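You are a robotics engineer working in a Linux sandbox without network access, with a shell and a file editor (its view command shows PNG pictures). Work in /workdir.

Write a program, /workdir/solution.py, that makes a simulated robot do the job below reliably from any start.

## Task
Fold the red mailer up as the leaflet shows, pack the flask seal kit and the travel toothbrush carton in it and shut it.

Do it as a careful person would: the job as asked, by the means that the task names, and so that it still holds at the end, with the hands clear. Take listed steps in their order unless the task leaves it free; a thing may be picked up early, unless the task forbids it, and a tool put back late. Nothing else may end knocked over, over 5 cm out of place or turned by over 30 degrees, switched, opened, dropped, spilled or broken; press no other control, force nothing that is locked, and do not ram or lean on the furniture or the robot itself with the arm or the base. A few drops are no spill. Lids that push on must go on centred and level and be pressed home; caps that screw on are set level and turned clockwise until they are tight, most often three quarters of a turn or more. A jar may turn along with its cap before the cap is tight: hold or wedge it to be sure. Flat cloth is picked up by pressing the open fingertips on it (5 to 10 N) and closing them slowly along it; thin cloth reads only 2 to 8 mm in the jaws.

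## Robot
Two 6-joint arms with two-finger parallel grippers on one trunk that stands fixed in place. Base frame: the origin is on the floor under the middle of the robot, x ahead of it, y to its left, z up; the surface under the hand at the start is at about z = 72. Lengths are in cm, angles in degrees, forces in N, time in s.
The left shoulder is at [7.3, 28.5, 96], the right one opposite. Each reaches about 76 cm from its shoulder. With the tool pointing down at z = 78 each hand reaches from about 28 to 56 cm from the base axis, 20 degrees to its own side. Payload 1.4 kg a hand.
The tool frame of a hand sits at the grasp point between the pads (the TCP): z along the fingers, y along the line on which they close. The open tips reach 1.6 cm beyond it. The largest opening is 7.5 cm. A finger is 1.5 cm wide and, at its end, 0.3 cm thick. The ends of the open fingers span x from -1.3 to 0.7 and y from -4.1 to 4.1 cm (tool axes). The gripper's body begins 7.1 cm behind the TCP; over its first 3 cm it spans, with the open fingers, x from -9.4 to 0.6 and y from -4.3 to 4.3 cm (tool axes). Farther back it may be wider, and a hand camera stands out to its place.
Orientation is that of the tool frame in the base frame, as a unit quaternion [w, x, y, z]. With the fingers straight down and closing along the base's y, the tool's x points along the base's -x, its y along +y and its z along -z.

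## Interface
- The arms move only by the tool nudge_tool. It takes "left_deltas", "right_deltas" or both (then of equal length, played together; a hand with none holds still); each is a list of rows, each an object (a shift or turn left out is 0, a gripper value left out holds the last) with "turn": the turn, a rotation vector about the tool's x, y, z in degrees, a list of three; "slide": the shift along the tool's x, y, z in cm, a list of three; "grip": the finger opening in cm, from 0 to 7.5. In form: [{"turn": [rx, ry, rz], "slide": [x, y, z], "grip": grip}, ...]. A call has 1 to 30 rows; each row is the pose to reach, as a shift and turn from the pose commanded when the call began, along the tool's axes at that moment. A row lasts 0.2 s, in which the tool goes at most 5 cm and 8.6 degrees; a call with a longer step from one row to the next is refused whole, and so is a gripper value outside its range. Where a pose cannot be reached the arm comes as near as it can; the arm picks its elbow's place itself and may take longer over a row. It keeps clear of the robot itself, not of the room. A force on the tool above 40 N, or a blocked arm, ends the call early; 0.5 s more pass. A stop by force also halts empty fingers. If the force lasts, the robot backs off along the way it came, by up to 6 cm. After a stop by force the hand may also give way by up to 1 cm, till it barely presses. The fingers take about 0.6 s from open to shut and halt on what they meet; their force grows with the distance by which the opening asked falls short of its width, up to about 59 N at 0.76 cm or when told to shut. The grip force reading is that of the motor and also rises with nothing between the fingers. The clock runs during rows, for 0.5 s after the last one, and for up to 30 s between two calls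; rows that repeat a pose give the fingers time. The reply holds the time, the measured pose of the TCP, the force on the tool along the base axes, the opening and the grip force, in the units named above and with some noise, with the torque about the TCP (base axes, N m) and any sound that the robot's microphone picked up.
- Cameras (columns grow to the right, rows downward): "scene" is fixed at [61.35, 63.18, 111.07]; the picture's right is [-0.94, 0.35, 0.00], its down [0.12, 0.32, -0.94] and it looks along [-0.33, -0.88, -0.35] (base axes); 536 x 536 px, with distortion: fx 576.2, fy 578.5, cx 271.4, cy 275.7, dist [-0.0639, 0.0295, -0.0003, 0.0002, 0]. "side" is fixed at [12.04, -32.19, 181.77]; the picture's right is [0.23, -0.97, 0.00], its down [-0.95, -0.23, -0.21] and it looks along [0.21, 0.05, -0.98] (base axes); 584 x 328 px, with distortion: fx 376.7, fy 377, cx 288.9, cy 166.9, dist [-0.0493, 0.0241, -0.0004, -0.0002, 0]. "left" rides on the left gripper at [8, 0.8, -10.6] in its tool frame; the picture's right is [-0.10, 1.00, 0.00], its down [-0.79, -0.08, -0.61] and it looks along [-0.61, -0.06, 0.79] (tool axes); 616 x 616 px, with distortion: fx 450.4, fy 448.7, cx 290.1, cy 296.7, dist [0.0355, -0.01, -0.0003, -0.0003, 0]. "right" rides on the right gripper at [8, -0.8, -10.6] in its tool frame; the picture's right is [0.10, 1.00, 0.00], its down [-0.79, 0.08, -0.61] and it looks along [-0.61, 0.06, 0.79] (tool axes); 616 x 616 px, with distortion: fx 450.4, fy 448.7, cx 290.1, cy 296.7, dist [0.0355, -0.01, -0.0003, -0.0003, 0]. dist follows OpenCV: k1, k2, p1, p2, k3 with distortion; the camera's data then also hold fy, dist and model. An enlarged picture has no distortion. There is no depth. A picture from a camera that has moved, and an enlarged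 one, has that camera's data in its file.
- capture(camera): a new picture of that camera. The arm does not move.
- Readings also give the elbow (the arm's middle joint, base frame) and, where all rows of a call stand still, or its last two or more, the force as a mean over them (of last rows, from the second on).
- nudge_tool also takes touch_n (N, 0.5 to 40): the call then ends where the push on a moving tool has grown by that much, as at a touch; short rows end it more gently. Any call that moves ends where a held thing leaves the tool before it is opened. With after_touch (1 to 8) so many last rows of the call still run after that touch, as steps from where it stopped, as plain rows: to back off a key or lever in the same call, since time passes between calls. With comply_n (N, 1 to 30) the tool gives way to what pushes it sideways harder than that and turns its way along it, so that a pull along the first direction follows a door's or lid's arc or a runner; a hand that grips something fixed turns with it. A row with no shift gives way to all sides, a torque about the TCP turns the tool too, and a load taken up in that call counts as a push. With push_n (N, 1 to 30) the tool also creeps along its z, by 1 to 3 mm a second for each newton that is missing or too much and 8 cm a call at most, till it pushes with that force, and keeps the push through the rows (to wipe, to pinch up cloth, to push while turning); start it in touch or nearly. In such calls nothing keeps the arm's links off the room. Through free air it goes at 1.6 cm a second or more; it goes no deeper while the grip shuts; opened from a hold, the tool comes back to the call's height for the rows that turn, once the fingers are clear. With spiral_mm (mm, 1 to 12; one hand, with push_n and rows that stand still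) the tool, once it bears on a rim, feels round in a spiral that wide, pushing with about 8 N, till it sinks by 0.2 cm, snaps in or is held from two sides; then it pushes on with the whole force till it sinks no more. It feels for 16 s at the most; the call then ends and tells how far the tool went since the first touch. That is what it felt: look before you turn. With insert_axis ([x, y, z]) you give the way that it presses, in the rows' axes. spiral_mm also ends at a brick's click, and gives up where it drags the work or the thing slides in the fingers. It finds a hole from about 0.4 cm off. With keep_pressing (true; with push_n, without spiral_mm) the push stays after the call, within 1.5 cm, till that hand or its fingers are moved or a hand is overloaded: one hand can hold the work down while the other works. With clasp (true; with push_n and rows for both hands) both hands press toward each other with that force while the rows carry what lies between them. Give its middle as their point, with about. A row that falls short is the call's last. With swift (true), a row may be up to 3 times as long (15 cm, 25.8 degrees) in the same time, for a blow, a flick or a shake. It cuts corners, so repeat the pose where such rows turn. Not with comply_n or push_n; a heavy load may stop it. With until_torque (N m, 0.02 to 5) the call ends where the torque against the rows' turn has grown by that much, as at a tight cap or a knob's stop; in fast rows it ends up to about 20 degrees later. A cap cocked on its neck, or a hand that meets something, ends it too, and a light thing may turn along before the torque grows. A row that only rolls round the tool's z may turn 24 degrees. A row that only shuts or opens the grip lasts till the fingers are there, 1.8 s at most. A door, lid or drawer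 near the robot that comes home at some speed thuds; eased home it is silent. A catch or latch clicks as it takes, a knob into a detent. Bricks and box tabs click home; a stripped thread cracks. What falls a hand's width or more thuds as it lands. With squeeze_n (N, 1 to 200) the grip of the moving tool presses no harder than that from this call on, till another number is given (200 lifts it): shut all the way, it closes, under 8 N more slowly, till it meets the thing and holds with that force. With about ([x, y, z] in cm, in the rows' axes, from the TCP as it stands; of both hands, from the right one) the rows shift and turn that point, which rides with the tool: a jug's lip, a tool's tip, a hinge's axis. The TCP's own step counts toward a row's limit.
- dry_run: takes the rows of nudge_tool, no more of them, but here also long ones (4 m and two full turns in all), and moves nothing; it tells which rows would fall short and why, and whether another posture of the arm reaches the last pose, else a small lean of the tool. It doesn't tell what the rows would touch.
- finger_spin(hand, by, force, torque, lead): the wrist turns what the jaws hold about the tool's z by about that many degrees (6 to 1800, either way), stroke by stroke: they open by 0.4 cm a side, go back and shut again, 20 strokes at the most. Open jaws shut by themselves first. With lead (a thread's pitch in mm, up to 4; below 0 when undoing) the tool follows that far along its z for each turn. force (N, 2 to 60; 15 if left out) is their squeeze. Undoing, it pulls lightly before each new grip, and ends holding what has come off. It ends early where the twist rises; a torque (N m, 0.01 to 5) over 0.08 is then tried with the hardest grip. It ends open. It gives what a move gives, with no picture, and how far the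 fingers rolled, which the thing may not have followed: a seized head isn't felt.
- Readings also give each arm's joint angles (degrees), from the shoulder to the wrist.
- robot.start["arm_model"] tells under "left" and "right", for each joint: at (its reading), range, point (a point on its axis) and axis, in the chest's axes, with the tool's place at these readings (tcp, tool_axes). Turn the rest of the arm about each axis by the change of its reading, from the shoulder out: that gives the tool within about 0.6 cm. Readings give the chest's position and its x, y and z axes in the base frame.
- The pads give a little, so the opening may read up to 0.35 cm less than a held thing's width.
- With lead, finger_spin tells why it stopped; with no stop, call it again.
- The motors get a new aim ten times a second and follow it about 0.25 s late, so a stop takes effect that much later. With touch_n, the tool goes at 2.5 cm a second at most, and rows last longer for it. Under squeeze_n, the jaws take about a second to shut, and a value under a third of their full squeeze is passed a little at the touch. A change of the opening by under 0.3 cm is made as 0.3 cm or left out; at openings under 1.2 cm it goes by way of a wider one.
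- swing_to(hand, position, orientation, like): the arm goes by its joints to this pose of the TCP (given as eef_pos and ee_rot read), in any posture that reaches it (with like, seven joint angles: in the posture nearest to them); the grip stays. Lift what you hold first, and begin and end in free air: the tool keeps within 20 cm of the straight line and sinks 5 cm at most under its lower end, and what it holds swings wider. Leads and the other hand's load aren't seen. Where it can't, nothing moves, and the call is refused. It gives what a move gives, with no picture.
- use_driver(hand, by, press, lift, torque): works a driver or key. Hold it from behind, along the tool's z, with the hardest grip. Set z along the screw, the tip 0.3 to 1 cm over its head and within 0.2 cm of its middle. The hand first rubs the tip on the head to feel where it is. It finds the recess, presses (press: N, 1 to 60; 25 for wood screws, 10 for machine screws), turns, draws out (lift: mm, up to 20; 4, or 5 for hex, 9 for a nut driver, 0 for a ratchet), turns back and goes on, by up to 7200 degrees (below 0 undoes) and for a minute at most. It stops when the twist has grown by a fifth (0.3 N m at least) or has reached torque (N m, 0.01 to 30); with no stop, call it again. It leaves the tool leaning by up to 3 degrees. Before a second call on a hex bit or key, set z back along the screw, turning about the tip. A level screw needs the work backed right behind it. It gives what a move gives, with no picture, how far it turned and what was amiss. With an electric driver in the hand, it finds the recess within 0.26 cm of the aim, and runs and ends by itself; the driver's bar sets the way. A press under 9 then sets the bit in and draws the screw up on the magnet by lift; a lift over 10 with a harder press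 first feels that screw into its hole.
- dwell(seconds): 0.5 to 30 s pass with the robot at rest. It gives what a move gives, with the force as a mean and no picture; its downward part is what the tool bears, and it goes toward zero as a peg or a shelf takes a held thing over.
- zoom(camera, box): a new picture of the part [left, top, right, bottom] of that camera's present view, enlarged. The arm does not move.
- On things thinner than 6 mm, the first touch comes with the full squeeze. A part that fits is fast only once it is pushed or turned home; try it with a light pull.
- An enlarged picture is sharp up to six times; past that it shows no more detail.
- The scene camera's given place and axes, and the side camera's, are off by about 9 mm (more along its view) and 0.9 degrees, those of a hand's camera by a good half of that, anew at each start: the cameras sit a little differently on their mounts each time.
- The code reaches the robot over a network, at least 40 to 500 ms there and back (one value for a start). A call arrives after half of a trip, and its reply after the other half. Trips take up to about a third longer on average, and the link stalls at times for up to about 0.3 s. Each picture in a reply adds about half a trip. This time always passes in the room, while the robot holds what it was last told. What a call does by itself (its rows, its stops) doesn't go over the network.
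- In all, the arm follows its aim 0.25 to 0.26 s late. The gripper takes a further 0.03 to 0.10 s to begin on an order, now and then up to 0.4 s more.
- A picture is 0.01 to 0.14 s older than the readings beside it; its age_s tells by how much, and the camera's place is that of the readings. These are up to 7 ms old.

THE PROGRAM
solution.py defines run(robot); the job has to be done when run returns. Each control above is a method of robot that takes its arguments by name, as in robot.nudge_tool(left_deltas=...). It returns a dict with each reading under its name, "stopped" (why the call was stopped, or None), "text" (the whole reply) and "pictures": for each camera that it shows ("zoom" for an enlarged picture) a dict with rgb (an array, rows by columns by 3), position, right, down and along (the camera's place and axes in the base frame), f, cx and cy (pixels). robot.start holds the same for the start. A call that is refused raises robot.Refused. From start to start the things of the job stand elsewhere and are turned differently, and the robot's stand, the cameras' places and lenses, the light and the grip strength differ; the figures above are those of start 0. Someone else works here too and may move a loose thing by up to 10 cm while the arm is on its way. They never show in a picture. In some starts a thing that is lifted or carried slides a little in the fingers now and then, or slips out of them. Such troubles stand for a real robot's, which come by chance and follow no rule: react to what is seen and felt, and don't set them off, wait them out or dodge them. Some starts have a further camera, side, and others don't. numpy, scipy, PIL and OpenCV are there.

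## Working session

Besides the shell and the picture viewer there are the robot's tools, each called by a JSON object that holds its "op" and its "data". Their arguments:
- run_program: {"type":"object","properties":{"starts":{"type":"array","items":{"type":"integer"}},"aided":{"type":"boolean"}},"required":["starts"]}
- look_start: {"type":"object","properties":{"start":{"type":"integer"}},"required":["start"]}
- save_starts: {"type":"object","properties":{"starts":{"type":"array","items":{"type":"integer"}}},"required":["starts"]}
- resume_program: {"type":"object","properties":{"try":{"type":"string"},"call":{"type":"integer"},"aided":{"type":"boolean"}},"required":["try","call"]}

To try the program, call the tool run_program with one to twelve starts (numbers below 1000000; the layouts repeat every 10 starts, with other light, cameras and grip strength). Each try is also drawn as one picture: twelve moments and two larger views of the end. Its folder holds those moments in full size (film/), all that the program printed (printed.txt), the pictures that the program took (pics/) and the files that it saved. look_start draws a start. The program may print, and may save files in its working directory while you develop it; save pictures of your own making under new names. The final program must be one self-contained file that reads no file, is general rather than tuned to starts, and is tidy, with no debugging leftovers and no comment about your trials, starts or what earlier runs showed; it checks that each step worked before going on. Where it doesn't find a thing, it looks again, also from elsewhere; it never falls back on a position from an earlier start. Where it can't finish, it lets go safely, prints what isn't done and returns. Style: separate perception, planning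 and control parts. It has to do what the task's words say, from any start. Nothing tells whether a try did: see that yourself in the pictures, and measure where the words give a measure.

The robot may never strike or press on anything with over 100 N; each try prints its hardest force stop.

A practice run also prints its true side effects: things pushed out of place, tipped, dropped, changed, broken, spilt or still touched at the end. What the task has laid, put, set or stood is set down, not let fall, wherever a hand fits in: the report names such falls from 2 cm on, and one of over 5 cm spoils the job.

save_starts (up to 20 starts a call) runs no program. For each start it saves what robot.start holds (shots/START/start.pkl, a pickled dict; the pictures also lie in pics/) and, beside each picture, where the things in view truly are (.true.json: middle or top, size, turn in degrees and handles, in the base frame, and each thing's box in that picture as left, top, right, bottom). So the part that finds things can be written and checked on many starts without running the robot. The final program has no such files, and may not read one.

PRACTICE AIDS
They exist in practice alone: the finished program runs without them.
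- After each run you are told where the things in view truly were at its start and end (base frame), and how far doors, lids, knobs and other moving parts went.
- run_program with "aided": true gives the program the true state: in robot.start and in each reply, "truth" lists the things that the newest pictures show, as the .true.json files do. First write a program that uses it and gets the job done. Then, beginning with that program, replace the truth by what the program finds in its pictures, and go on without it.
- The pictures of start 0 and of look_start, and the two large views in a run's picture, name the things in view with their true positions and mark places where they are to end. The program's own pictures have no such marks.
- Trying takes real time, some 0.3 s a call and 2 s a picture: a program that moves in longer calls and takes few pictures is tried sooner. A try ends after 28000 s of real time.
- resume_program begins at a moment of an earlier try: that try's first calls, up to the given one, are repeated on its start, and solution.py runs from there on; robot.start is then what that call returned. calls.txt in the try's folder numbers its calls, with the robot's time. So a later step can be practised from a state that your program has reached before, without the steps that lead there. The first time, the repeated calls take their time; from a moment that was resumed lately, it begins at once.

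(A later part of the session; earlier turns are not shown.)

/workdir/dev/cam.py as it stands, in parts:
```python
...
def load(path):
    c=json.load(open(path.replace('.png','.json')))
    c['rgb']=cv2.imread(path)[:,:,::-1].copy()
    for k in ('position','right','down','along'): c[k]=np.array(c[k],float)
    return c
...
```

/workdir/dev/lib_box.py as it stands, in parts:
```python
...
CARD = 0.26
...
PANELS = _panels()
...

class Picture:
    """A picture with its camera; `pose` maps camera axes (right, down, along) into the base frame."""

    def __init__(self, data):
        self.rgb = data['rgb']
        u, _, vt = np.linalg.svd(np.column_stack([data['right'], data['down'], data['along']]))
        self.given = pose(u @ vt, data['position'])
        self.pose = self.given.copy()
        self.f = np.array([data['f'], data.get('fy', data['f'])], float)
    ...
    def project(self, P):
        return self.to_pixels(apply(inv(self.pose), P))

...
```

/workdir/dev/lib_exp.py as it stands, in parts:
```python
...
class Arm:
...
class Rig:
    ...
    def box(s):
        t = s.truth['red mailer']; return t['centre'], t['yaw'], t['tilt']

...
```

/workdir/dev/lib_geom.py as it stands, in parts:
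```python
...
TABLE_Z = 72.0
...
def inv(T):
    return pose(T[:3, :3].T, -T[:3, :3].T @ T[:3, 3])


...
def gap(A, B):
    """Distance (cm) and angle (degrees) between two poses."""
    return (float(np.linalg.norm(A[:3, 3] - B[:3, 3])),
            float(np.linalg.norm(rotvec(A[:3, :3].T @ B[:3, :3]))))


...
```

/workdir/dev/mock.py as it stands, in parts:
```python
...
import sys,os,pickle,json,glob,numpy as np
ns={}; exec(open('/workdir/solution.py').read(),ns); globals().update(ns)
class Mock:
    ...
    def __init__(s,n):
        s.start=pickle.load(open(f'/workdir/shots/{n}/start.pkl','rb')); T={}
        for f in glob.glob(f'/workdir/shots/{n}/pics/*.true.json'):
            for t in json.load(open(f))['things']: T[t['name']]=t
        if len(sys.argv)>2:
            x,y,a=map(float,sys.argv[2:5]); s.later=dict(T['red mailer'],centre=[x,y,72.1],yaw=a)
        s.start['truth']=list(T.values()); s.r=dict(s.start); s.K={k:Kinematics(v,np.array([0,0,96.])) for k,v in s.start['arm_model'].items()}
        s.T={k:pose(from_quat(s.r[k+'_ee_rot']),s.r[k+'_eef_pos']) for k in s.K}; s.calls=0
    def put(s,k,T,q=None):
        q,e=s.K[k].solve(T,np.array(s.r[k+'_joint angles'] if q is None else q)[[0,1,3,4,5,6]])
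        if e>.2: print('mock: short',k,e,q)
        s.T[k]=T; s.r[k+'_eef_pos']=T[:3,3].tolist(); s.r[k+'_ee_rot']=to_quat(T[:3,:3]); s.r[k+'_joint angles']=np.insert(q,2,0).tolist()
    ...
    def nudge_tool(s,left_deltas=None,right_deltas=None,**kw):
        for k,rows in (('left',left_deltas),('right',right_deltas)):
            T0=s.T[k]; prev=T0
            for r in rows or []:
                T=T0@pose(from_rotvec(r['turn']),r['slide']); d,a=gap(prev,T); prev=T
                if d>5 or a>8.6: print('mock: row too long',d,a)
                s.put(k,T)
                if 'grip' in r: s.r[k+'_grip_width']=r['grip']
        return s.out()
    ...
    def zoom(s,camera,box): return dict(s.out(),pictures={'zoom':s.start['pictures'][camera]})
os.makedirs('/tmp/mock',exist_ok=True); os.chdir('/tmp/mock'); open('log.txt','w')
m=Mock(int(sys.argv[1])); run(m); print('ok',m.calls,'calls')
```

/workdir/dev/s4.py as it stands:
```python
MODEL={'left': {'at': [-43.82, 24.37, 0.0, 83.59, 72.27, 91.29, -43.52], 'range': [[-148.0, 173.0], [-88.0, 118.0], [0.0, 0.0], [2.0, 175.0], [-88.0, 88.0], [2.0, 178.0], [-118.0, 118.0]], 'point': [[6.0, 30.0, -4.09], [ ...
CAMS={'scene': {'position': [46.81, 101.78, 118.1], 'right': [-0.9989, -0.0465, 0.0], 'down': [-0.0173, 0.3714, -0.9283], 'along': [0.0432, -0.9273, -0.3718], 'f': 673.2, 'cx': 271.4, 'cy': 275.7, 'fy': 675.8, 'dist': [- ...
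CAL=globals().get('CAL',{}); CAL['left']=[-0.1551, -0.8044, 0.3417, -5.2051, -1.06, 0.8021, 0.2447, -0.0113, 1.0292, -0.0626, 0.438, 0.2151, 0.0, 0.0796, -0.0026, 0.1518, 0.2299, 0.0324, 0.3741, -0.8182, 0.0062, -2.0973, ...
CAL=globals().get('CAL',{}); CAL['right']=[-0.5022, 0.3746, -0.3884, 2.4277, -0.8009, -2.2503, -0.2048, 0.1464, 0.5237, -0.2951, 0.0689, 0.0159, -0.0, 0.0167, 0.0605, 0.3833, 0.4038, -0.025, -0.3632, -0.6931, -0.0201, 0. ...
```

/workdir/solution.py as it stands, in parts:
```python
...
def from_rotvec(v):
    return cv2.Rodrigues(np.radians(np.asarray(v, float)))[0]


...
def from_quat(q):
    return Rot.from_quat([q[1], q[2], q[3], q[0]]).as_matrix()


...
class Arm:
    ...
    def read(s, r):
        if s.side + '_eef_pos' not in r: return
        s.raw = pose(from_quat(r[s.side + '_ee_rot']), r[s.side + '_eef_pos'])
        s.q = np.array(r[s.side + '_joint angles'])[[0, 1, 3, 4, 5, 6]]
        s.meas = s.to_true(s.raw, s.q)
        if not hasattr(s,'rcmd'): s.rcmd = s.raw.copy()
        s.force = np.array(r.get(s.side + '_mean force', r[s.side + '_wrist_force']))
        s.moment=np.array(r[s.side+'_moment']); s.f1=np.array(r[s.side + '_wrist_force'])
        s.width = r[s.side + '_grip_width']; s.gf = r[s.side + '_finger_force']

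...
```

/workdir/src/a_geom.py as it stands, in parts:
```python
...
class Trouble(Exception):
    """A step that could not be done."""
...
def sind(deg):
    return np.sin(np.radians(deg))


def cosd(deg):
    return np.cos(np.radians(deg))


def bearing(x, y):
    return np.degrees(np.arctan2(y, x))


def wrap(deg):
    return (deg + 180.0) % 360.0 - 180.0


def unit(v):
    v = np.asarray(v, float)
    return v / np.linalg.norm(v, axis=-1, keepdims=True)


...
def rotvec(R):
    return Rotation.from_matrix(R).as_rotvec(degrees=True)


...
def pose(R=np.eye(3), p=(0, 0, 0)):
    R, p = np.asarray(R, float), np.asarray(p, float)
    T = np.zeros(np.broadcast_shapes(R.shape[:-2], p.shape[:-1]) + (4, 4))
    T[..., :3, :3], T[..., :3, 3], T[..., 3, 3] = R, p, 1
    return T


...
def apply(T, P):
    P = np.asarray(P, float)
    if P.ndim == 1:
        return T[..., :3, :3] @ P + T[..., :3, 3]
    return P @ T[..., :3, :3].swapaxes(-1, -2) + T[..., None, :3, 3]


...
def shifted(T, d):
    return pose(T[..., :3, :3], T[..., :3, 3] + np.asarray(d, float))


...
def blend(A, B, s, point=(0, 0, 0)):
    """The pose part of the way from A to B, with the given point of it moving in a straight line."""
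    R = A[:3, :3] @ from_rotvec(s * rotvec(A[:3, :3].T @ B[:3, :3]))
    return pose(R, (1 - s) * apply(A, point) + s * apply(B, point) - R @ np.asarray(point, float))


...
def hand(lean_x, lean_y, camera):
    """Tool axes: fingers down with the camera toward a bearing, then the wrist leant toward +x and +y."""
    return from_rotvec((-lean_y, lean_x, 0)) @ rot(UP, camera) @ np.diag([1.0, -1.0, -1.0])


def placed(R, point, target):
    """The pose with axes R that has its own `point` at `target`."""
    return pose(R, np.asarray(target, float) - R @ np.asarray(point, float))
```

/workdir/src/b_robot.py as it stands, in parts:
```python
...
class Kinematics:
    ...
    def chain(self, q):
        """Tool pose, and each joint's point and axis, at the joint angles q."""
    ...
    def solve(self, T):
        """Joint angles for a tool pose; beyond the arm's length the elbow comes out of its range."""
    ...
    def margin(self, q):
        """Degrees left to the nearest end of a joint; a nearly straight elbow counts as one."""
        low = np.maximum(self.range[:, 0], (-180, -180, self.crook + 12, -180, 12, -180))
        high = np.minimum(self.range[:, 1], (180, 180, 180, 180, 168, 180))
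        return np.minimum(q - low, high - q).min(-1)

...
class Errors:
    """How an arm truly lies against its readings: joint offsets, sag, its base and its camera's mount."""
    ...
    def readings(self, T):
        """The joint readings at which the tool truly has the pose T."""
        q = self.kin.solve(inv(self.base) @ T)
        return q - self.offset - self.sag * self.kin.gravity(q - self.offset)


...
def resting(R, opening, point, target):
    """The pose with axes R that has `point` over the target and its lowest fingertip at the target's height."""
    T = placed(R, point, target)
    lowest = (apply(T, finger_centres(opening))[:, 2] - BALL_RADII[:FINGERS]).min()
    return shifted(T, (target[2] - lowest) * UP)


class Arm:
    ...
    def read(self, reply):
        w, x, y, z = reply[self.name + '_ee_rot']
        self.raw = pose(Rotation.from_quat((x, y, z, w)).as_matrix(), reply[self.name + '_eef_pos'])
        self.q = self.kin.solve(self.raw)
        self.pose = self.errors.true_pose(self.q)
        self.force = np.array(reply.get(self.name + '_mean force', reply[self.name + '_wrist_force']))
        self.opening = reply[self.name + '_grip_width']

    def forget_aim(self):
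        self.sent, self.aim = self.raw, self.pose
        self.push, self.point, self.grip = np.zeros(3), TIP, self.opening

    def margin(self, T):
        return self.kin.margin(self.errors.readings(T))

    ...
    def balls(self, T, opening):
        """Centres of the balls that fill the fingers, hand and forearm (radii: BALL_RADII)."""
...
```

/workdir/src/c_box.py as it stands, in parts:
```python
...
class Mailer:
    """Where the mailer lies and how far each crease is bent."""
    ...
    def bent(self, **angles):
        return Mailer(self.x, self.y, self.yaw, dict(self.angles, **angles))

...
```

View /tmp/a.png

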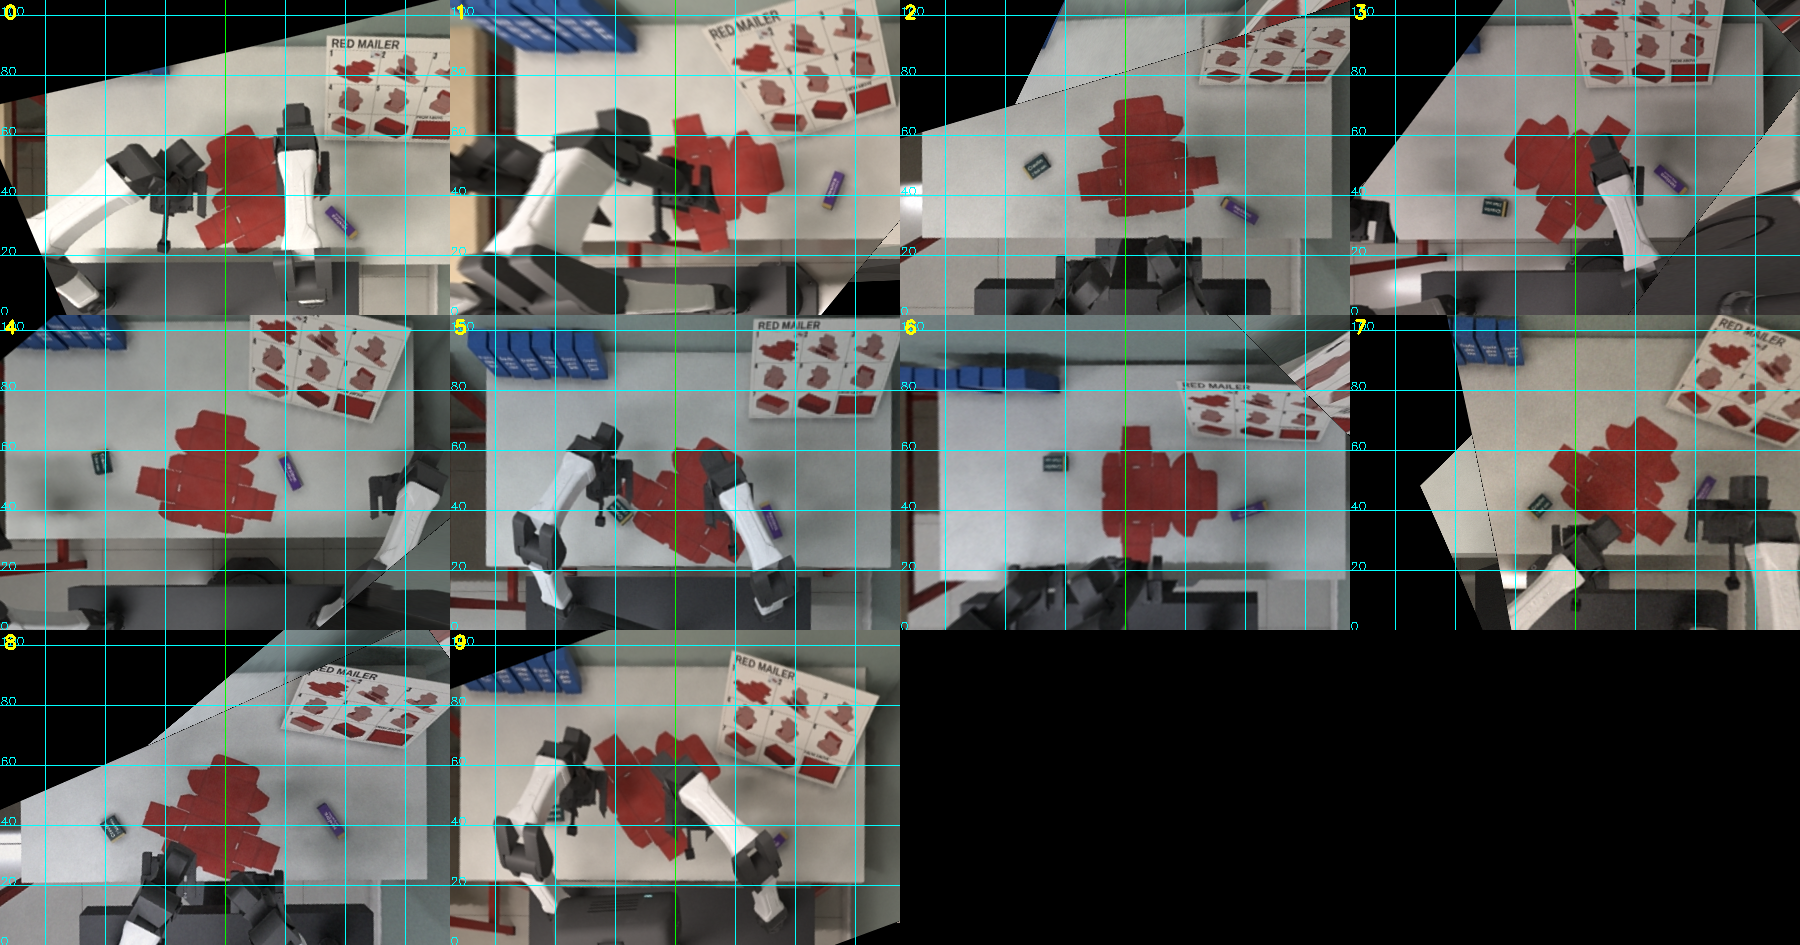

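```bash
cd /workdir; cat > src/e_plan.py <<'E'


# ===========================================================================
# Planning: what the arms must keep clear of, and ways through it
# ===========================================================================

Step = namedtuple('Step', 'pose grip push', defaults=(None, None))


def box_gap(points, centre, size):
    """Distance of points from a box that is square to their axes."""
    return np.linalg.norm(np.maximum(np.abs(points - centre) - np.multiply(size, 0.5), 0), axis=-1)


class Room:
    """The things on the table as last seen."""

    KEEP_OUT = (((2, 0, 78), (28, 104, 26)), ((-4, 0, 110), (20, 44, 60)), ((85, -60, 85), (50, 84, 40)))

    def __init__(self):
        self.mailer = None
        self.items = {}

    def gaps(self, points):
        """Distance of the points from each thing."""
        result = {'table': points[..., 2] - TABLE_Z}
        for i, (centre, size) in enumerate(self.KEEP_OUT):
            result['zone%d' % i] = box_gap(points, centre, size)
        for name, item in self.items.items():
            result[name] = box_gap(apply(inv(item.pose), points), 0, item.size)
        if self.mailer is not None:
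            result.update(self.mailer.gaps(points))
        return result

    def clearance(self, arm, T, opening, other=None):
        """The least gap between the arm and anything else, at each of the stacked poses T."""
        centres = arm.balls(T, opening)
        least = (np.min(list(self.gaps(centres).values()), 0) - BALL_RADII).min(-1)
        if other is not None:
            least = np.minimum(least, arms_gap(centres, other.balls(other.pose, other.opening)) - ARMS_APART)
        return least


ARMS_APART = 1.0


def arms_gap(centres, others):
    a, b = centres[..., COARSE, :], others[..., COARSE, :]
    d = np.linalg.norm(a[..., :, None, :] - b[..., None, :, :], axis=-1)
    return (d - BALL_RADII[COARSE, None] - BALL_RADII[COARSE]).min((-1, -2))


COARSE = np.flatnonzero((BALL_RADII > 0.5) | (BALL_DEPTH > 1))
JOINT_REACH = np.array([0.8, 0.8, 0.7, 0.5, 0.4, 0.2])


def plan_transit(room, arm, other, goal, opening, berth=2.0):
    """Poses that lead the arm to the goal through free air, found by two trees that grow in joint space."""
    kin = arm.kin
    ends = [kin.solve(arm.aim), kin.solve(goal)]
    end_poses = kin.chain(ends)[0]
    end_gaps = room.clearance(arm, end_poses, opening, other)
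    least_margin = min(3.0, arm.margin(end_poses).min() - 0.5)

    def length(a, b):
        return np.abs(a - b) @ JOINT_REACH

    def line(a, b, step):
        return np.linspace(a, b, int(length(a, b) / step) + 2)[1:]

    def free(a, b):
        q = line(a, b, 2.0)
        T = kin.chain(q)[0]
        need = np.min([np.minimum(berth, g - 0.25 + 0.08 * length(q, e)) for g, e in zip(end_gaps, ends)], 0)
        return arm.margin(T).min() >= least_margin and (room.clearance(arm, T, opening, other) >= need).all()

    def search():
        rng = np.random.default_rng(0)
        trees = [[[ends[0]]], [[ends[1]]]]
        for k in range(600):
            mine, theirs = trees[k % 2], trees[1 - k % 2]
            if k < 8:
                target = kin.solve(shifted(end_poses[k % 2], (6, 12, 20, 28)[k // 2] * unit((-(k // 4) / 2, 0, 1))))
            else:
                target = ends[0] + rng.uniform(-0.1, 1.1, 6) * (ends[1] - ends[0]) + rng.normal(0, 22, 6)
            branch = min(mine, key=lambda path: length(path[-1], target))
            target = branch[-1] + (target - branch[-1]) * min(1, 40 / (length(branch[-1], target) + 1e-6))
            if not free(branch[-1], target):
                continue
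            mine.append(branch + [target])
            for far in sorted(theirs, key=lambda path: length(path[-1], target))[:3]:
                if free(target, far[-1]):
                    return (mine[-1] + far[::-1])[::1 - 2 * (k % 2)]
        raise Trouble('no free way for the %s arm' % arm.name)

    path = ends if free(*ends) else search()
    i = 0
    while i < len(path) - 2:
        j = next(j for j in range(len(path) - 1, i, -1) if j == i + 1 or free(path[i], path[j]))
        path, i = path[:i + 1] + path[j:], i + 1
    return list(kin.chain(np.concatenate([line(a, b, 5.0) for a, b in zip(path, path[1:])]))[0][:-1]) + [goal]
E
cat > src/f_rig.py <<'E'


# ===========================================================================
# Control
# ===========================================================================

class Rig:
    """Plays true poses on the two soft arms."""

    ROW_TIME = 0.2

    def __init__(self, robot, room):
        self.robot, self.room = robot, room
        self.left, self.right = Arm('left', robot.start), Arm('right', robot.start)
        self.arms = (self.left, self.right)
        self.adrift = set(self.arms)

    def other(self, arm):
        return self.left if arm is self.right else self.right

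    def on_side(self, side):
        return self.right if side > 0 else self.left

    def call(self, control, **arguments):
        try:
            reply = getattr(self.robot, control)(**arguments)
        except self.robot.Refused as refusal:
            raise Trouble('%s was refused: %s' % (control, refusal))
        if 'left_eef_pos' in reply:
            for arm in self.arms:
                arm.read(reply)
        return reply

    def wait(self, seconds):
        self.call('dwell', seconds=seconds)

    def _rows(self, paths, speed, turn):
        """The steps of each arm, cut into rows that the arms play together."""
        rows = {arm: [Step(arm.aim, None, arm.push)] for arm in paths}
        for steps in zip(*paths.values()):
            legs, count = {}, 1
            for arm, step in zip(paths, steps):
                last = rows[arm][-1]
                step = step if isinstance(step, Step) else Step(step)
                step = step._replace(push=last.push if step.push is None else np.asarray(step.push, float))
                distance, angle = gap(last.pose, step.pose)
                count = max(count, distance / speed / self.ROW_TIME, angle / turn / self.ROW_TIME,
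                            np.linalg.norm(step.push - last.push) / 2.5)
                legs[arm] = last, step
            count = math.ceil(count - 1e-6)
            for arm, (last, step) in legs.items():
                rows[arm] += [Step(blend(last.pose, step.pose, s, arm.point), step.grip,
                                   last.push + s * (step.push - last.push)) for s in np.arange(1, count + 1) / count]
        return {arm: steps[1:] for arm, steps in rows.items()}

    def play(self, paths, speed=12.0, turn=30.0, hold=0, **options):
        """Lead one or both arms through their steps; a stop or a row that falls short is trouble."""
        rows = {arm: steps + steps[-1:] * hold for arm, steps in self._rows(paths, speed, turn).items()}
        for first in range(0, len(rows[next(iter(rows))]), 30):
            arguments, orders = dict(options), {}
            for arm, steps in rows.items():
                deltas = arguments[arm.name + '_deltas'] = []
                for step in steps[first:first + 30]:
                    orders[arm] = step, arm.order(step.pose, step.push)
                    D = inv(arm.sent) @ orders[arm][1]
                    deltas.append({'slide': D[:3, 3].tolist(), 'turn': rotvec(D[:3, :3]).tolist()})
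                    if step.grip is not None:
                        deltas[-1]['grip'] = arm.grip = float(np.clip(step.grip, 0, FULL_OPEN))
            reply = self.call('nudge_tool', **arguments)
            for arm, (step, order) in orders.items():
                arm.sent, arm.aim, arm.push = order, step.pose, step.push
            if reply['stopped'] or 'out of reach' in reply['text']:
                for arm in rows:
                    arm.forget_aim()
                    self.adrift.add(arm)
                raise Trouble('the move ended early: %s' % (reply['stopped'] or 'out of reach'))

    def move(self, arm, *steps, **options):
        self.play({arm: steps}, **options)

    def settle(self, arm, T, tolerance=0.1, tries=3):
        """Bring the working point to its place in T; returns how far the aim had to lead it."""
        lead = np.zeros(3)
        self.move(arm, T, hold=1)
        for _ in range(tries):
            miss = apply(T, arm.point) - apply(arm.pose, arm.point)
            if np.linalg.norm(miss) < tolerance:
                break
            lead += 0.8 * miss
            self.move(arm, shifted(T, lead), hold=1)
        return lead

    def _anchor(self, arm):
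        """Tell the arm an absolute pose, so that what it was last told is known again."""
        order = arm.order(arm.aim, arm.push)
        x, y, z, w = Rotation.from_matrix(order[:3, :3]).as_quat()
        self.call('swing_to', hand=arm.name, position=order[:3, 3].tolist(), orientation=[w, x, y, z],
                  like=np.insert(arm.q, 2, 0).tolist())
        arm.sent = order
        self.adrift.discard(arm)

    def go(self, arm, goal, grip=None, speed=18.0):
        """Take the hand to a pose through free air."""
        if arm.margin(goal) < 0:
            raise Trouble('a pose is out of the %s arm\'s reach' % arm.name)
        opening = arm.opening if grip is None else max(grip, arm.opening)
        way = plan_transit(self.room, arm, self.other(arm), goal, opening)
        self.move(arm, *[Step(T, grip, (0, 0, 0)) for T in way], speed=speed, turn=36.0)
        if arm in self.adrift:
            self._anchor(arm)
E
cat > dev/t_env.py <<'E'
# offline environment: all of src, plus a start
import sys,os,glob,json,pickle,time
for _f in sorted(glob.glob('/workdir/src/[a-g]_*.py')): exec(compile(open(_f).read(),_f,'exec'))
np.set_printoptions(suppress=True,linewidth=220,precision=2)
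def start(n): return pickle.load(open('/workdir/shots/%d/start.pkl'%n,'rb'))
E
python3 - <<'E'
exec(open('/workdir/dev/t_env.py').read())
st=start(4); L,R=Arm('left',st),Arm('right',st); room=Room(); room.mailer=Mailer(44,5,-90,dict(front=83,back=83))
print(len(BALL_RADII),len(COARSE))
g=placed(room.mailer.pose[:3,:3]@hand(30,-8,0),TIP,apply(room.mailer.pose,(4,2,3)))
t=time.time(); w=plan_transit(room,R,L,g,0); print(len(w),time.time()-t, R.margin(g), room.clearance(R,np.array(w),0,L))
R.aim=g; g=placed(room.mailer.pose[:3,:3]@hand(55,0,-90),TIP,apply(room.mailer.pose,(13,9,3)))
t=time.time(); w=plan_transit(room,R,L,g,0); print(len(w),time.time()-t, R.margin(g), room.clearance(R,np.array(w),0,L))
print(st['text'][:200]); print({k:v for k,v in st.items() if k not in('pictures','arm_model','text')})
E
```

```text
108 76
31 0.2490980625152588 58.331907608035664 [10.94 11.66 12.55 13.58 12.25 11.03  9.92  8.7   7.5   6.46  5.59  4.88  4.33  3.95  3.74  3.7   3.84  3.82  4.31  4.25  3.06  2.27  2.06  3.04  3.64  2.59  2.1   1.81  1.62  1.26 -0.17]Traceback (most recent call last):
  File "<stdin>", line 7, in <module>
  File "/workdir/src/e_plan.py", line 96, in plan_transit
    path = ends if free(*ends) else search()
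                                    ~~~~~~^^
  File "/workdir/src/e_plan.py", line 94, in search
    raise Trouble('no free way for the %s arm' % arm.name)
Trouble: no free way for the right arm
```

```bash
cd /workdir; cat > src/g_moves.py <<'E'


class Flank:
    """The mailer's frame for work on its right (+1) or left (-1) side: u runs outward on that side."""

    def __init__(self, box, side):
        self.pose, self.side = box.pose, side
        self.letter = 'R' if side > 0 else 'L'

    def vector(self, u, v, w):
        return self.pose[:3, :3] @ (self.side * u, v, w)

    def point(self, u, v, w):
        return self.pose[:3, 3] + self.vector(u, v, w)

    def axes(self, lean_u, lean_v, camera):
        return self.pose[:3, :3] @ hand(self.side * lean_u, lean_v, 90 + self.side * (camera - 90))

    def tip(self, posture, place, point=TIP):
        return placed(self.axes(*posture), point, self.point(*place))

    def rest(self, posture, place, opening=0.0, point=TIP):
        return resting(self.axes(*posture), opening, point, self.point(*place))


def pad_point(R, opening, outward):
    """The end of the pad of the finger that lies toward `outward`."""
    return TIP + (0, np.sign(R[:, 1] @ outward) * opening / 2, 0)


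def swept(angle, radius, offset=0.0):
    """[out, up] from a crease to a point `offset` behind a panel that is bent by the angle."""
    return (radius * cosd(angle) + offset * sind(angle), radius * sind(angle) - offset * cosd(angle))
E
cat > dev/t_chk.py <<'E'
exec(open('/workdir/dev/t_env.py').read())
st=start(4); L,R=Arm('left',st),Arm('right',st); room=Room()
def chk(tag,arm,T,op,box,other=None,skip=1.2,n=4):
    room.mailer=box
    C=arm.balls(T,op); G={k:(g-BALL_RADII) for k,g in room.gaps(C).items()}
    far=BALL_DEPTH<1.6-skip
    s=sorted((G[k][far].min(),k,int(np.flatnonzero(far)[G[k][far].argmin()])) for k in G)[:n]
    tips=sorted((G[k][~far].min(),k) for k in G)[:2]
    def part(i): return 'f%.0f'%(1.6-BALL_DEPTH[i]) if i<FINGERS else ('cam' if FINGERS+20<=i<FINGERS+26 else 'palm' if i<FINGERS+20 else 'arm')
    q=arm.errors.readings(T)
    print('%-10s m%4.0f q%s | %s | tip %s %s'%(tag,arm.margin(T),np.round(q).astype(int),' '.join('%s:%.1f(%s)'%(k,g,part(i)) for g,k,i in s),' '.join('%s:%.1f'%(k,g) for g,k in tips),'' if other is None else '| arms %.1f'%arms_gap(C,other[0].balls(other[1],other[2]))))
E
cat > /tmp/c1.py <<'E'
exec(open('/workdir/dev/t_chk.py').read())
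for cx,cy in ((44,5),):
    B=Mailer(cx,cy,-90); l,r=Flank(B,-1),Flank(B,1)
    H0=r.rest((10,-30,-60),(0,8,CARD)); chk('hold0',R,H0,0,B)
    Rl=l.axes(12,0,-90); p=pad_point(Rl,4,l.vector(1,0,0)); chk('lift',L,l.rest((12,0,-90),(14.3,8,0),4,p),4,B,(R,H0,0))
    for hp in ((0,-55,0),(10,-55,0),(20,-55,-15)):
        H=r.rest(hp,(-2,-2.5,CARD)); chk('hold',R,H,0,B.bent(back=140))
    H=r.rest((10,-55,0),(-2,-2.5,CARD))
    chk('scoop',L,l.rest((58,0,-90),(15,8,0)),0,B.bent(back_earL=15),(R,H,0))
    chk('scoop',L,l.rest((58,0,-90),(11,8,0)),0,B.bent(back_earL=55),(R,H,0))
    for a,rr,e in ((10,3,50),(30,3,45),(50,3.2,35),(70,3.6,20),(90,4.5,0),(110,5,0),(140,5,0)):
        o,u=swept(a,rr,0.6)
        chk('sweep%d'%a,L,l.tip((57,0,-90),(8.3,5.15+o,.13+u)),0,B.bent(back=a,back_earL=e),(R,H,0))
    B=B.bent(back=83)
    for hp in ((30,-8,0),(40,-8,0),(30,-15,-10)):
        H=r.rest(hp,(4,2.6,CARD)); chk('hold2',R,H,0,B.bent(front=140))
    H=r.rest((40,-8,0),(4,2.6,CARD))
    Rl=l.axes(0,-12,0); p=pad_point(Rl,3,l.vector(0,-1,0)); chk('lift',L,l.rest((0,-12,0),(-2.5,-11.5,0),3,p),3,B,(R,H,0))
    for post in ((0,-45,0),(15,-45,0),(25,-45,15)):
        chk('scoop',L,l.rest(post,(2.5,-12.5,0)),0,B.bent(front=14),(R,H,0))
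    for a,rr in ((30,5),(60,5),(90,5),(140,5)):
        o,u=swept(a,rr,0.5)
        chk('sweep%d'%a,L,l.tip((15,-45,0),(2.5,-5.15-o,.13+u)),0,B.bent(front=a),(R,H,0))
E
python3 /tmp/c1.py
```

```text
hold0      m  38 q[ 40  65  64  22 101   7] | back:0.9(f1) table:1.1(f1) base:1.8(f1) lid:3.4(f1) | tip back:0.0 table:0.3 
lift       m  27 q[10 69 52 56 78 10] | back_earL:0.9(f1) table:1.0(f1) back:1.8(f1) outerL:2.1(f1) | tip table:0.0 back_earL:0.0 | arms 4.6
hold       m  31 q[ 63  63  90  -5 137 -41] | base:0.4(f1) table:0.7(f1) front:0.9(f3) flap:1.0(palm) | tip base:0.0 table:0.3 
hold       m  37 q[ 62  58 102 -22 131 -44] | base:0.4(f1) flap:0.5(palm) table:0.7(f1) lid:0.9(palm) | tip base:0.0 table:0.3 
hold       m  45 q[ 59  55 111 -38 123 -32] | flap:-1.5(palm) lid:-0.4(f7) base:0.4(f1) table:0.7(f1) | tip base:0.0 table:0.3 
scoop      m  15 q[ -6  85  40  65  33 -12] | table:0.4(f1) back_earL:1.6(f1) outerL:2.0(f1) innerL:2.4(f1) | tip table:0.0 back_earL:1.1 | arms 15.4
scoop      m  20 q[-2 80 50 52 32 -3] | table:0.4(f1) back_earL:1.0(f1) outerL:2.0(f1) base:2.2(f1) | tip table:0.0 back_earL:0.8 | arms 12.6
sweep10    m  21 q[ 2 79 53 46 33  3] | back_earL:-1.1(f5) back:-0.3(f1) wingL:-0.2(f7) table:0.3(f1) | tip back:-0.2 table:-0.1 | arms 10.3
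sweep30    m  21 q[ 2 76 55 46 33  3] | wingL:-1.3(f7) back_earL:-1.1(f5) back:-0.3(f1) lid:0.8(f2) | tip back:-0.2 back_earL:0.3 | arms 10.2
sweep50    m  21 q[ 2 74 58 46 33  3] | back_earL:-0.8(f4) wingL:-0.7(f7) back:-0.3(f1) lid:1.0(f2) | tip back:-0.2 back_earL:0.3 | arms 10.0
sweep70    m  21 q[ 2 70 63 44 33  3] | back_earL:-0.5(f3) wingL:-0.3(f7) back:-0.3(f1) lid:1.0(f2) | tip back:-0.2 back_earL:0.3 | arms 9.8
sweep90    m  21 q[ 2 66 69 43 33  3] | back_earL:-0.3(f3) wingL:-0.3(f5) back:-0.3(f1) lid:0.6(f1) | tip back:-0.2 back_earL:0.3 | arms 9.6
sweep110   m  21 q[ 2 61 77 39 33  3] | back:-0.1(f1) back_earL:-0.1(f1) wingL:0.3(f2) lid:0.3(f1) | tip back:-0.2 back_earL:0.3 | arms 9.0
sweep140   m  21 q[ 2 59 86 32 33  3] | back:0.3(f1) back_earL:0.3(f1) lid:0.7(f1) wingL:0.9(f1) | tip back:-0.1 back_earL:0.4 | arms 6.9
hold2      m  58 q[ 34  52  89  14  70 -52] | flap:-1.6(arm) front:0.4(f5) lid:0.6(palm) wingR:0.6(palm) | tip base:0.0 table:0.3 
hold2      m  49 q[ 31  50  97   3  61 -51] | flap:-1.4(arm) front:0.2(f5) wingR:0.5(palm) lid:0.7(palm) | tip base:0.0 table:0.3 
hold2      m  63 q[ 35  49  96   4  75 -41] | front:-0.0(f5) flap:0.3(arm) base:0.8(f1) table:1.1(f1) | tip base:0.0 table:0.3 
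lift       m  62 q[ 53  45 102  26 100 -38] | front:0.9(f1) table:1.0(f1) base:3.5(f1) front_earR:4.3(f5) | tip table:0.0 front:0.0 | arms 0.7
scoop      m  38 q[ 65  41 136 -20 130 -34] | zone0:-2.2(palm) table:0.6(f1) front:1.7(f1) zone1:4.6(arm) | tip table:0.0 front:1.5 | arms 12.8
scoop      m  25 q[ 61  39 150 -47 120 -40] | zone0:-3.2(arm) table:0.6(f1) front:1.6(f1) front_earL:5.1(f5) | tip table:0.0 front:1.4 | arms 13.3
scoop      m  18 q[ 59  46 156 -70 113 -56] | zone0:-3.6(arm) table:0.5(f1) front:1.5(f1) front_earL:4.5(f5) | tip table:0.0 front:1.3 | arms 14.9
sweep30    m  28 q[ 56  34 147 -43 117 -44] | zone0:-0.4(arm) front:-0.3(f1) table:2.5(f1) front_earL:4.7(f7) | tip front:-0.2 table:1.9 | arms 10.2
sweep60    m  29 q[ 53  30 146 -37 115 -47] | front:0.2(f1) zone0:1.9(arm) front_earL:4.5(f7) table:4.5(f1) | tip front:0.1 table:3.9 | arms 8.2
sweep90    m  33 q[ 49  29 142 -34 112 -50] | front:0.8(f1) zone0:4.0(arm) base:5.4(f1) table:5.4(f1) | tip front:0.2 base:4.6 | arms 5.8
sweep140   m  39 q[ 44  35 136 -35 108 -54] | front:1.2(f1) base:3.8(f1) table:4.0(f1) front_earL:6.1(f1) | tip front:0.2 base:3.2 | arms 2.1
```

```bash
cd /workdir; python3 - <<'E'
import re
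s=open('dev/lib_box.py').read()
i=s.index('class Picture'); open('dev/x_pic.py','w').write('\n'+s[i:])
E
cat > dev/x_shim.py <<'E'

import pickle, json
def log(*a):
    s = ' '.join(str(np.round(x, 2).tolist()) if isinstance(x, (np.ndarray, float, tuple)) else str(x) for x in a)
    with open('log.txt', 'a') as f: f.write(s + '\n')
NAMES = {'front wall':'front','back wall':'back','lid':'lid','tuck flap':'flap'}
for _s,_l in (('left','L'),('right','R')):
    for _a,_b in (('front ear','front_ear'),('back ear','back_ear'),('outer wall','outer'),('wall top','top'),('inner wall','inner'),('lid wing','wing')): NAMES[_s+' '+_a]=_b+_l
class DevRig(Rig):
    def __init__(s, robot, room):
        if 'arm_model' not in robot.start: robot.start['arm_model']=MODEL
        s.n=0; s.truth={}; s.fresh={}; s.shots=[]
        Rig.__init__(s, robot, room)
        for a in s.arms:
            a.errors=Errors(a.kin, CAL[a.name][:24]); a.read(robot.start); a.forget_aim()
    def call(s, control, **kw):
        s.n+=1
        r=Rig.call(s, control, **kw)
        s.fresh={t['name']:t for t in r.get('truth') or []}; s.truth.update(s.fresh)
        for l in r['text'].split('\n'):
            if not l.startswith(('t:','left_','right_','chest','taken')) and 'joints allow' not in l and 'times; it has' not in l: log('>>', s.n, l[:300])
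        if r.get('stopped'): log('stopped', r['stopped'])
        return r
    def look(s, cam, P, half):
        pic = Picture(dict(CAMS[cam], rgb=np.zeros(CAMS[cam]['shape'])))
        c = pic.project(np.array(P, float)); r = half * pic.f[0] / np.linalg.norm(pic.pose[:3, 3] - P)
        a = pic.w / pic.h; ry = min(r, pic.h / 2 - 1); rx = ry * a
        c = np.clip(c, [rx, ry], [pic.w - rx, pic.h - ry])
        return s.call('zoom', camera=cam, box=[float(x) for x in (c[0] - rx, c[1] - ry, c[0] + rx, c[1] + ry)])
    def see(s, tag='', cams=('side','scene'), at=(0,3,5), half=20):
        box=s.room.mailer; seen={}
        for c in cams:
            if c in ('left','right'): s.call('capture',camera=c)
            else: s.look(c, apply(box.pose,at), half)
            seen.update(s.fresh)
        ang={NAMES.get(n[11:],n):t['now'] for n,t in seen.items() if 'now' in t and n.startswith('red mailer')}
        x,y,yaw=box.x,box.y,box.yaw
        if 'red mailer' in seen:
            t=seen['red mailer']; x,y=t['centre'][:2]; yaw=t['yaw']
            if t['tilt']: log('   tilt',t['tilt'],t['centre'])
        s.room.mailer=box=Mailer(x,y,yaw,dict(box.angles,**{k:v for k,v in ang.items() if k in PANELS}))
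        log('#%d'%s.n,tag,'box %.1f %.1f %.0f'%(x,y,yaw),' '.join('%s=%.0f'%kv for kv in sorted(ang.items()) if abs(kv[1])>=1))
        return box
    def st(s, a, tag=''):
        B=s.room.mailer.pose
        log('   ',a.name,tag,'at',apply(inv(B)@a.pose,a.point),'aim',apply(inv(B)@a.aim,a.point),'F',a.force@B[:3,:3],'open',a.opening)
    def probe(s,a,T,tag):
        O=a.order(T,np.zeros(3)); D=inv(a.sent)@O
        r=s.robot.dry_run(**{a.name+'_deltas':[dict(slide=D[:3,3].tolist(),turn=rotvec(D[:3,:3]).tolist())]})
        log('probe',tag,[l[:250] for l in r['text'].split('\n') if not l.startswith(('t:','left_','right_','chest'))])
E
cat > dev/mk2.sh <<'E'
#!/bin/bash
cd /workdir; cat src/[abcefg]_*.py dev/s4.py dev/x_pic.py dev/x_shim.py "$@" > solution.py; python3 -m py_compile solution.py
E
chmod +x dev/mk2.sh
cat > dev/mock2.py <<'E'
# kinematic dry run: python3 mock2.py start
import sys,os,pickle,json,glob,time,numpy as np
ns={}; exec(compile(open('/workdir/solution.py').read(),'solution.py','exec'),ns); globals().update(ns)
class Mock:
    class Refused(Exception): pass
    def __init__(s,n):
        s.start=pickle.load(open(f'/workdir/shots/{n}/start.pkl','rb'))
        s.r=dict(s.start); s.A={k:Arm(k,s.start) for k in ('left','right')}; s.T={k:a.raw for k,a in s.A.items()}; s.calls=0; s.t=0
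    def put(s,k,T):
        q=s.A[k].kin.solve(T)
        if s.A[k].kin.margin(q)<0: print('mock: short',k,np.round(q))
        s.T[k]=T; s.r[k+'_eef_pos']=T[:3,3].tolist(); s.r[k+'_ee_rot']=np.roll(Rotation.from_matrix(T[:3,:3]).as_quat(),1).tolist()
    def out(s):
        s.calls+=1; s.t+=.5
        return dict(s.r,text='',stopped=None)
    def swing_to(s,hand,position,orientation,like=None): s.put(hand,pose(Rotation.from_quat(np.roll(orientation,-1)).as_matrix(),position)); return s.out()
    def nudge_tool(s,left_deltas=None,right_deltas=None,**kw):
        s.t+=.2*len(left_deltas or right_deltas)
        for k,rows in (('left',left_deltas),('right',right_deltas)):
            T0=s.T[k]; prev=T0
            for r in rows or []:
                T=T0@pose(from_rotvec(r['turn']),r['slide']); d,a=gap(prev,T); prev=T
                if d>5 or a>8.6: print('mock: row too long',d,a)
                s.put(k,T)
                if 'grip' in r: s.r[k+'_grip_width']=r['grip']
        return s.out()
    def dry_run(s,**kw): return s.out()
    def dwell(s,seconds): s.t+=seconds; return s.out()
    def capture(s,camera): return dict(s.out(),pictures={camera:s.start['pictures'][camera]})
    def zoom(s,camera,box): return dict(s.out(),pictures={'zoom':s.start['pictures'][camera]})
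os.makedirs('/tmp/mock',exist_ok=True); os.chdir('/tmp/mock'); open('log.txt','w')
t0=time.time(); m=Mock(int(sys.argv[1])); run(m); print('ok',m.calls,'calls',round(m.t),'s robot',round(time.time()-t0),'s cpu')
E
cat > dev/y_walls.py <<'E'

def hold(rig, arm, f, posture, place, force=14.0):
    T = f.rest(posture, place + (CARD,))
    arm.point = TIP
    rig.go(arm, shifted(T, 3 * UP), 0.0)
    lead = rig.settle(arm, shifted(T, 0.5 * UP), 0.2, 2)
    rig.move(arm, Step(shifted(T, lead), None, -force * UP), hold=1)

def let_go(rig, arm, way=3 * UP):
    rig.move(arm, Step(arm.aim, None, (0, 0, 0)), shifted(arm.aim, way))

def pry(rig, arm, f, out, edge, lever, camera, opening=3.5, arc=(12, 25, 38), tag=''):
    out = np.array(out, float); outward = f.vector(*out, 0)
    arm.point = pad_point(f.axes(*(12 * out), camera), opening, outward)
    def at(beyond, w, lean=12):
        return f.rest((*(lean * out), camera), (*(edge + beyond * out), w), opening, arm.point)
    rig.go(arm, at(0.8, 3), opening)
    lead = rig.settle(arm, at(0.6, 0.6))
    rig.move(arm, Step(shifted(at(0.5, 0), lead), None, -2 * UP), hold=1)
    rig.move(arm, Step(at(0, 0), None, -6 * outward - 2 * UP), hold=2); rig.st(arm, 'pushed')
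    for a in arc:
        rig.move(arm, Step(at(lever * (cosd(a) - 1), lever * sind(a), 12 + a / 5), None, -4 * outward), hold=1); rig.st(arm, a)
        rig.see('pry %d' % a, ('scene',))
    rig.move(arm, Step(at(2, lever * sind(arc[-1]) + 2, 20), None, (0, 0, 0)))

def back_wall(rig):
    box = rig.room.mailer; l, r = Flank(box, -1), Flank(box, 1); L, R = rig.left, rig.right
    hold(rig, R, r, (10, -30, -60), (1, 8))
    pry(rig, L, l, (1, 0), np.array((14.25, 8)), 4.75, -90)
    box = rig.see('pried'); l, r = Flank(box, -1), Flank(box, 1)
    let_go(rig, R); hold(rig, R, r, (0, -55, 0), (-2, -2.5))
    L.point = TIP; P = (57, 0, -90)
    rig.go(L, l.rest(P, (16.5, 8, 2.5)), 0.0)
    lead = rig.settle(L, l.rest(P, (15.5, 8, 0.5)))
    rig.move(L, Step(shifted(l.rest(P, (15, 8, 0)), lead), None, -1.5 * UP), hold=1)
    rig.move(L, l.rest(P, (11, 8, 0)), speed=5, hold=1); rig.st(L); rig.see('under')
    rig.move(L, l.rest(P, (8.2, 8, 0)), speed=5, hold=1); rig.st(L); rig.see('under')
    def arc(a):
        o, u = swept(a, np.interp(a, (40, 110), (3, 5)), 0.7)
        return Step(l.tip(P, (8.2, 5.15 + o, max(.13 + u, .35))), None, (0, 0, 0))
    for a0, a1 in ((20, 60), (70, 100), (110, 130), (140, 150)):
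        rig.move(L, *map(arc, range(a0, a1 + 1, 10)), speed=6, hold=1); rig.st(L, a1); rig.see('sweep %d' % a1)
    rig.wait(15)
    rig.move(L, *map(arc, range(140, 69, -10)), speed=6)
    rig.move(L, shifted(L.aim, l.vector(8, 1, 3))); rig.see('free')
    rig.go(L, l.tip((10, -10, -90), (24, -5, 14)))
    let_go(rig, R); rig.see('back done')
E
cat > dev/e6.py <<'E'

def run(robot):
    room = Room(); rig = DevRig(robot, room); room.mailer = Mailer(45.6, 6.1, -102.4)
    try: log(open('/workdir/dev/mk2.sh').read()[:12])
    except Exception as e: log('no file', e)
    rig.go(rig.left, Flank(room.mailer, -1).tip((10, -10, -90), (24, -5, 14)))
    back_wall(rig)
    L = rig.left
    for x in (34, 32, 30, 28, 26, 24):
        f = Flank(Mailer(x + 12.5, 5, -90), -1)
        for P in ((0, -45, 0), (25, -40, 15)):
            T = f.rest(P, (2.5, -12.5, 0)); C = L.balls(T, 0)
            rig.probe(L, T, (x, P, (room.gaps(C)['zone0'] - BALL_RADII).min().round(1))[0:1] + (str(P), float((room.gaps(C)['zone0'] - BALL_RADII).min().round(1))).__repr__().split('|').__len__() * (float((room.gaps(C)['zone0'] - BALL_RADII).min().round(1)),))
E
python3 - <<'E'
s=open('/workdir/dev/e6.py').read(); i=s.index('            rig.probe')
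open('/workdir/dev/e6.py','w').write(s[:i]+"            rig.probe(L, T, '%s %s %.1f' % (x, P, (room.gaps(C)['zone0'] - BALL_RADII).min()))\n")
E
dev/mk2.sh dev/y_walls.py dev/e6.py && python3 dev/mock2.py 4
```

```text
Traceback (most recent call last):
  File "/workdir/dev/mock2.py", line 32, in <module>
    t0=time.time(); m=Mock(int(sys.argv[1])); run(m); print('ok',m.calls,'calls',round(m.t),'s robot',round(time.time()-t0),'s cpu')
                                              ~~~^^^
  File "solution.py", line 781, in run
    back_wall(rig)
    ~~~~~~~~~^^^^^
  File "solution.py", line 756, in back_wall
    pry(rig, L, l, (1, 0), np.array((14.25, 8)), 4.75, -90)
    ~~~^^^^^^^^^^^^^^^^^^^^^^^^^^^^^^^^^^^^^^^^^^^^^^^^^^^^
  File "solution.py", line 744, in pry
    rig.go(arm, at(0.8, 3), opening)
    ~~~~~~^^^^^^^^^^^^^^^^^^^^^^^^^^
  File "solution.py", line 597, in go
    raise Trouble('a pose is out of the %s arm\'s reach' % arm.name)
Trouble: a pose is out of the left arm's reach
```

```bash
cd /workdir; cat >> src/g_moves.py <<'E'


def easy_axes(arm, point):
    """Fingers down, the camera toward the arm's shoulder, and the wrist leant that way as far as the reach needs."""
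    back = arm.kin.point[0, :2] - point[:2]
    lean = np.interp(np.linalg.norm(back), (45, 64), (0, 32)) * unit(back)
    return hand(*lean, bearing(*back))


NOOK = np.array([14.85, 5.9])


def plan_drag(room, arms, goal):
    """Two fingertips in opposite nooks of the flat blank take it toward the goal, as far as they can in one stroke.

    Returns the blank's poses and, for each arm, its nook and its poses.
    """
    box = room.mailer
    shift, turn = np.subtract(goal[:2], (box.x, box.y)), wrap(goal[2] - box.yaw)
    count = int(max(np.linalg.norm(shift) / 1.5, abs(turn) / 4)) + 2
    way = [box.at(*((box.x, box.y) + min(1.0, 1.8 * s) * shift), box.yaw + s * turn)
           for s in np.linspace(0, 1, count)]
    options = []
    for corner in ((1, 1), (1, -1), (-1, 1), (-1, -1)):
        strokes, fine, ease = {}, np.ones(count, bool), 0.0
        for arm, sign in zip(arms, (1, -1)):
            nook = sign * NOOK * corner
            points = [apply(b.pose, (*nook, 0)) for b in way]
            poses = np.array([resting(easy_axes(arm, p), 0.0, TIP, p) for p in points])
            strokes[arm] = nook, poses
            fine &= arm.margin(poses) > 3
            ease += arm.margin(poses).min()
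        fine &= arms_gap(*[arm.balls(strokes[arm][1], 0.0) for arm in arms]) > 3
        reached = count if fine.all() else int(fine.argmin())
        options.append((reached, ease, {arm: (nook, poses[:reached]) for arm, (nook, poses) in strokes.items()}))
    reached, _, strokes = max(options, key=lambda option: option[:2])
    if reached < 2:
        raise Trouble('the blank lies where the two hands cannot take hold of it')
    return way[:reached], strokes
E
cat > dev/y_drag.py <<'E'

def drag(rig, goal):
    way, strokes = plan_drag(rig.room, rig.arms, goal)
    B = way[0].pose[:3, :3]
    outs = {arm: B @ (*np.sign(nook), 0) for arm, (nook, _) in strokes.items()}
    for arm, (nook, poses) in strokes.items():
        arm.point = TIP
        rig.go(arm, shifted(poses[0], 1.2 * outs[arm] + 3 * UP), 0.0)
    rig.play({arm: [Step(shifted(poses[0], 1.2 * outs[arm] + 0.5 * UP)), Step(shifted(poses[0], 1.2 * outs[arm]), None, -2 * UP)] for arm, (nook, poses) in strokes.items()}, hold=1, speed=6)
    for a in rig.arms: rig.st(a, 'down')
    rig.play({arm: [Step(T, None, -2 * UP - 2 * b.pose[:3, :3] @ unit((*nook, 0))) for T, b in zip(poses, way)] for arm, (nook, poses) in strokes.items()}, speed=6, hold=2)
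    rig.room.mailer = way[-1]; B = way[-1].pose[:3, :3]
    for a in rig.arms: rig.st(a, 'end')
    rig.play({arm: [Step(shifted(poses[-1], B @ (*np.sign(nook), 0)), None, (0, 0, 0)), shifted(poses[-1], B @ (*(1.2 * np.sign(nook)), 4))] for arm, (nook, poses) in strokes.items()})
    log('wanted', way[-1].x, way[-1].y, way[-1].yaw); rig.see('dragged', ('side',))
E
python3 - <<'E'
s=open('/workdir/dev/e6.py').read()
s=s.replace("    rig.go(rig.left, Flank(room.mailer, -1).tip((10, -10, -90), (24, -5, 14)))\n","    drag(rig,(46,8,-150)); drag(rig,(44,5,-90))\n")
open('/workdir/dev/e6.py','w').write(s)
E
dev/mk2.sh dev/y_drag.py dev/y_walls.py dev/e6.py && python3 dev/mock2.py 4; grep wanted /tmp/mock/log.txt
cat > /tmp/c2.py <<'E'
exec(open('/workdir/dev/t_chk.py').read())
for x,y,a in [(34.9,-13.3,-64),(44.7,-8.7,-168),(45.7,-7.1,-82),(45.6,-2,-33),(45.6,6.1,-102),(37.6,-3.2,-121),(44.7,-3.1,180),(45.8,-12.2,-125),(35.9,4.6,-110),(48.8,11.6,-146),(50,0,180),(45,0,90),(50,-12,0),(52,15,-170)]:
    room.mailer=Mailer(x,y,a); n=0
    try:
        while n<4 and abs(wrap(room.mailer.yaw+90))+abs(room.mailer.x-44)>.1:
            way,s=plan_drag(room,(L,R),(44,5,-90)); room.mailer=way[-1]; n+=1
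    except Trouble as e: print(e)
    print(x,y,a,n,room.mailer.yaw)
E
python3 /tmp/c2.py
```

```text
wanted 46.0 8.0 -150.0
wanted 44.0 5.0 -90.0
34.9 -13.3 -64 1 -90.0
44.7 -8.7 -168 1 -90.0
45.7 -7.1 -82 1 -90.0
45.6 -2 -33 1 -90.0
45.6 6.1 -102 1 -90.0
37.6 -3.2 -121 1 -90.0
44.7 -3.1 180 1 -90.0
45.8 -12.2 -125 1 -90.0
35.9 4.6 -110 1 -90.0
48.8 11.6 -146 1 -90.0
the blank lies where the two hands cannot take hold of it
50 0 180 0 -180.0
45 0 90 2 -90.0
50 -12 0 1 -90.0
52 15 -170 1 -90.0Traceback (most recent call last):
  File "/workdir/dev/mock2.py", line 32, in <module>
    t0=time.time(); m=Mock(int(sys.argv[1])); run(m); print('ok',m.calls,'calls',round(m.t),'s robot',round(time.time()-t0),'s cpu')
                                              ~~~^^^
  File "solution.py", line 835, in run
    back_wall(rig)
    ~~~~~~~~~^^^^^
  File "solution.py", line 814, in back_wall
    rig.go(L, l.rest(P, (16.5, 8, 2.5)), 0.0)
    ~~~~~~^^^^^^^^^^^^^^^^^^^^^^^^^^^^^^^^^^^
  File "solution.py", line 597, in go
    raise Trouble('a pose is out of the %s arm\'s reach' % arm.name)
Trouble: a pose is out of the left arm's reach
```

```bash
cd /workdir; python3 - <<'E'
s=open('/workdir/dev/y_walls.py').read()
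s=s.replace("P = (57, 0, -90)","P = (55, -15, -105)")
s=s.replace("l.tip(P, (8.2,","l.tip(np.add(P, np.interp(a, (30, 90), (0, 1)) * np.array((1, 15, 15))), (8.2,")
s=s.replace("(16.5, 8, 2.5)","(16.5, 7.6, 2.5)").replace("(15.5, 8, 0.5)","(15.5, 7.6, 0.5)").replace("(15, 8, 0)","(15, 7.6, 0)")
open('/workdir/dev/y_walls.py','w').write(s)
E
dev/mk2.sh dev/y_drag.py dev/y_walls.py dev/e6.py && python3 dev/mock2.py 4
```

```text
ok 76 calls 111 s robot 1 s cpu
```

```bash
cd /workdir; sed -i 's/(46,8,-150)/(46,10,-135)/' dev/e6.py; dev/mk2.sh dev/y_drag.py dev/y_walls.py dev/e6.py && python3 dev/mock2.py 4
```

```text
ok 76 calls 111 s robot 1 s cpu
```

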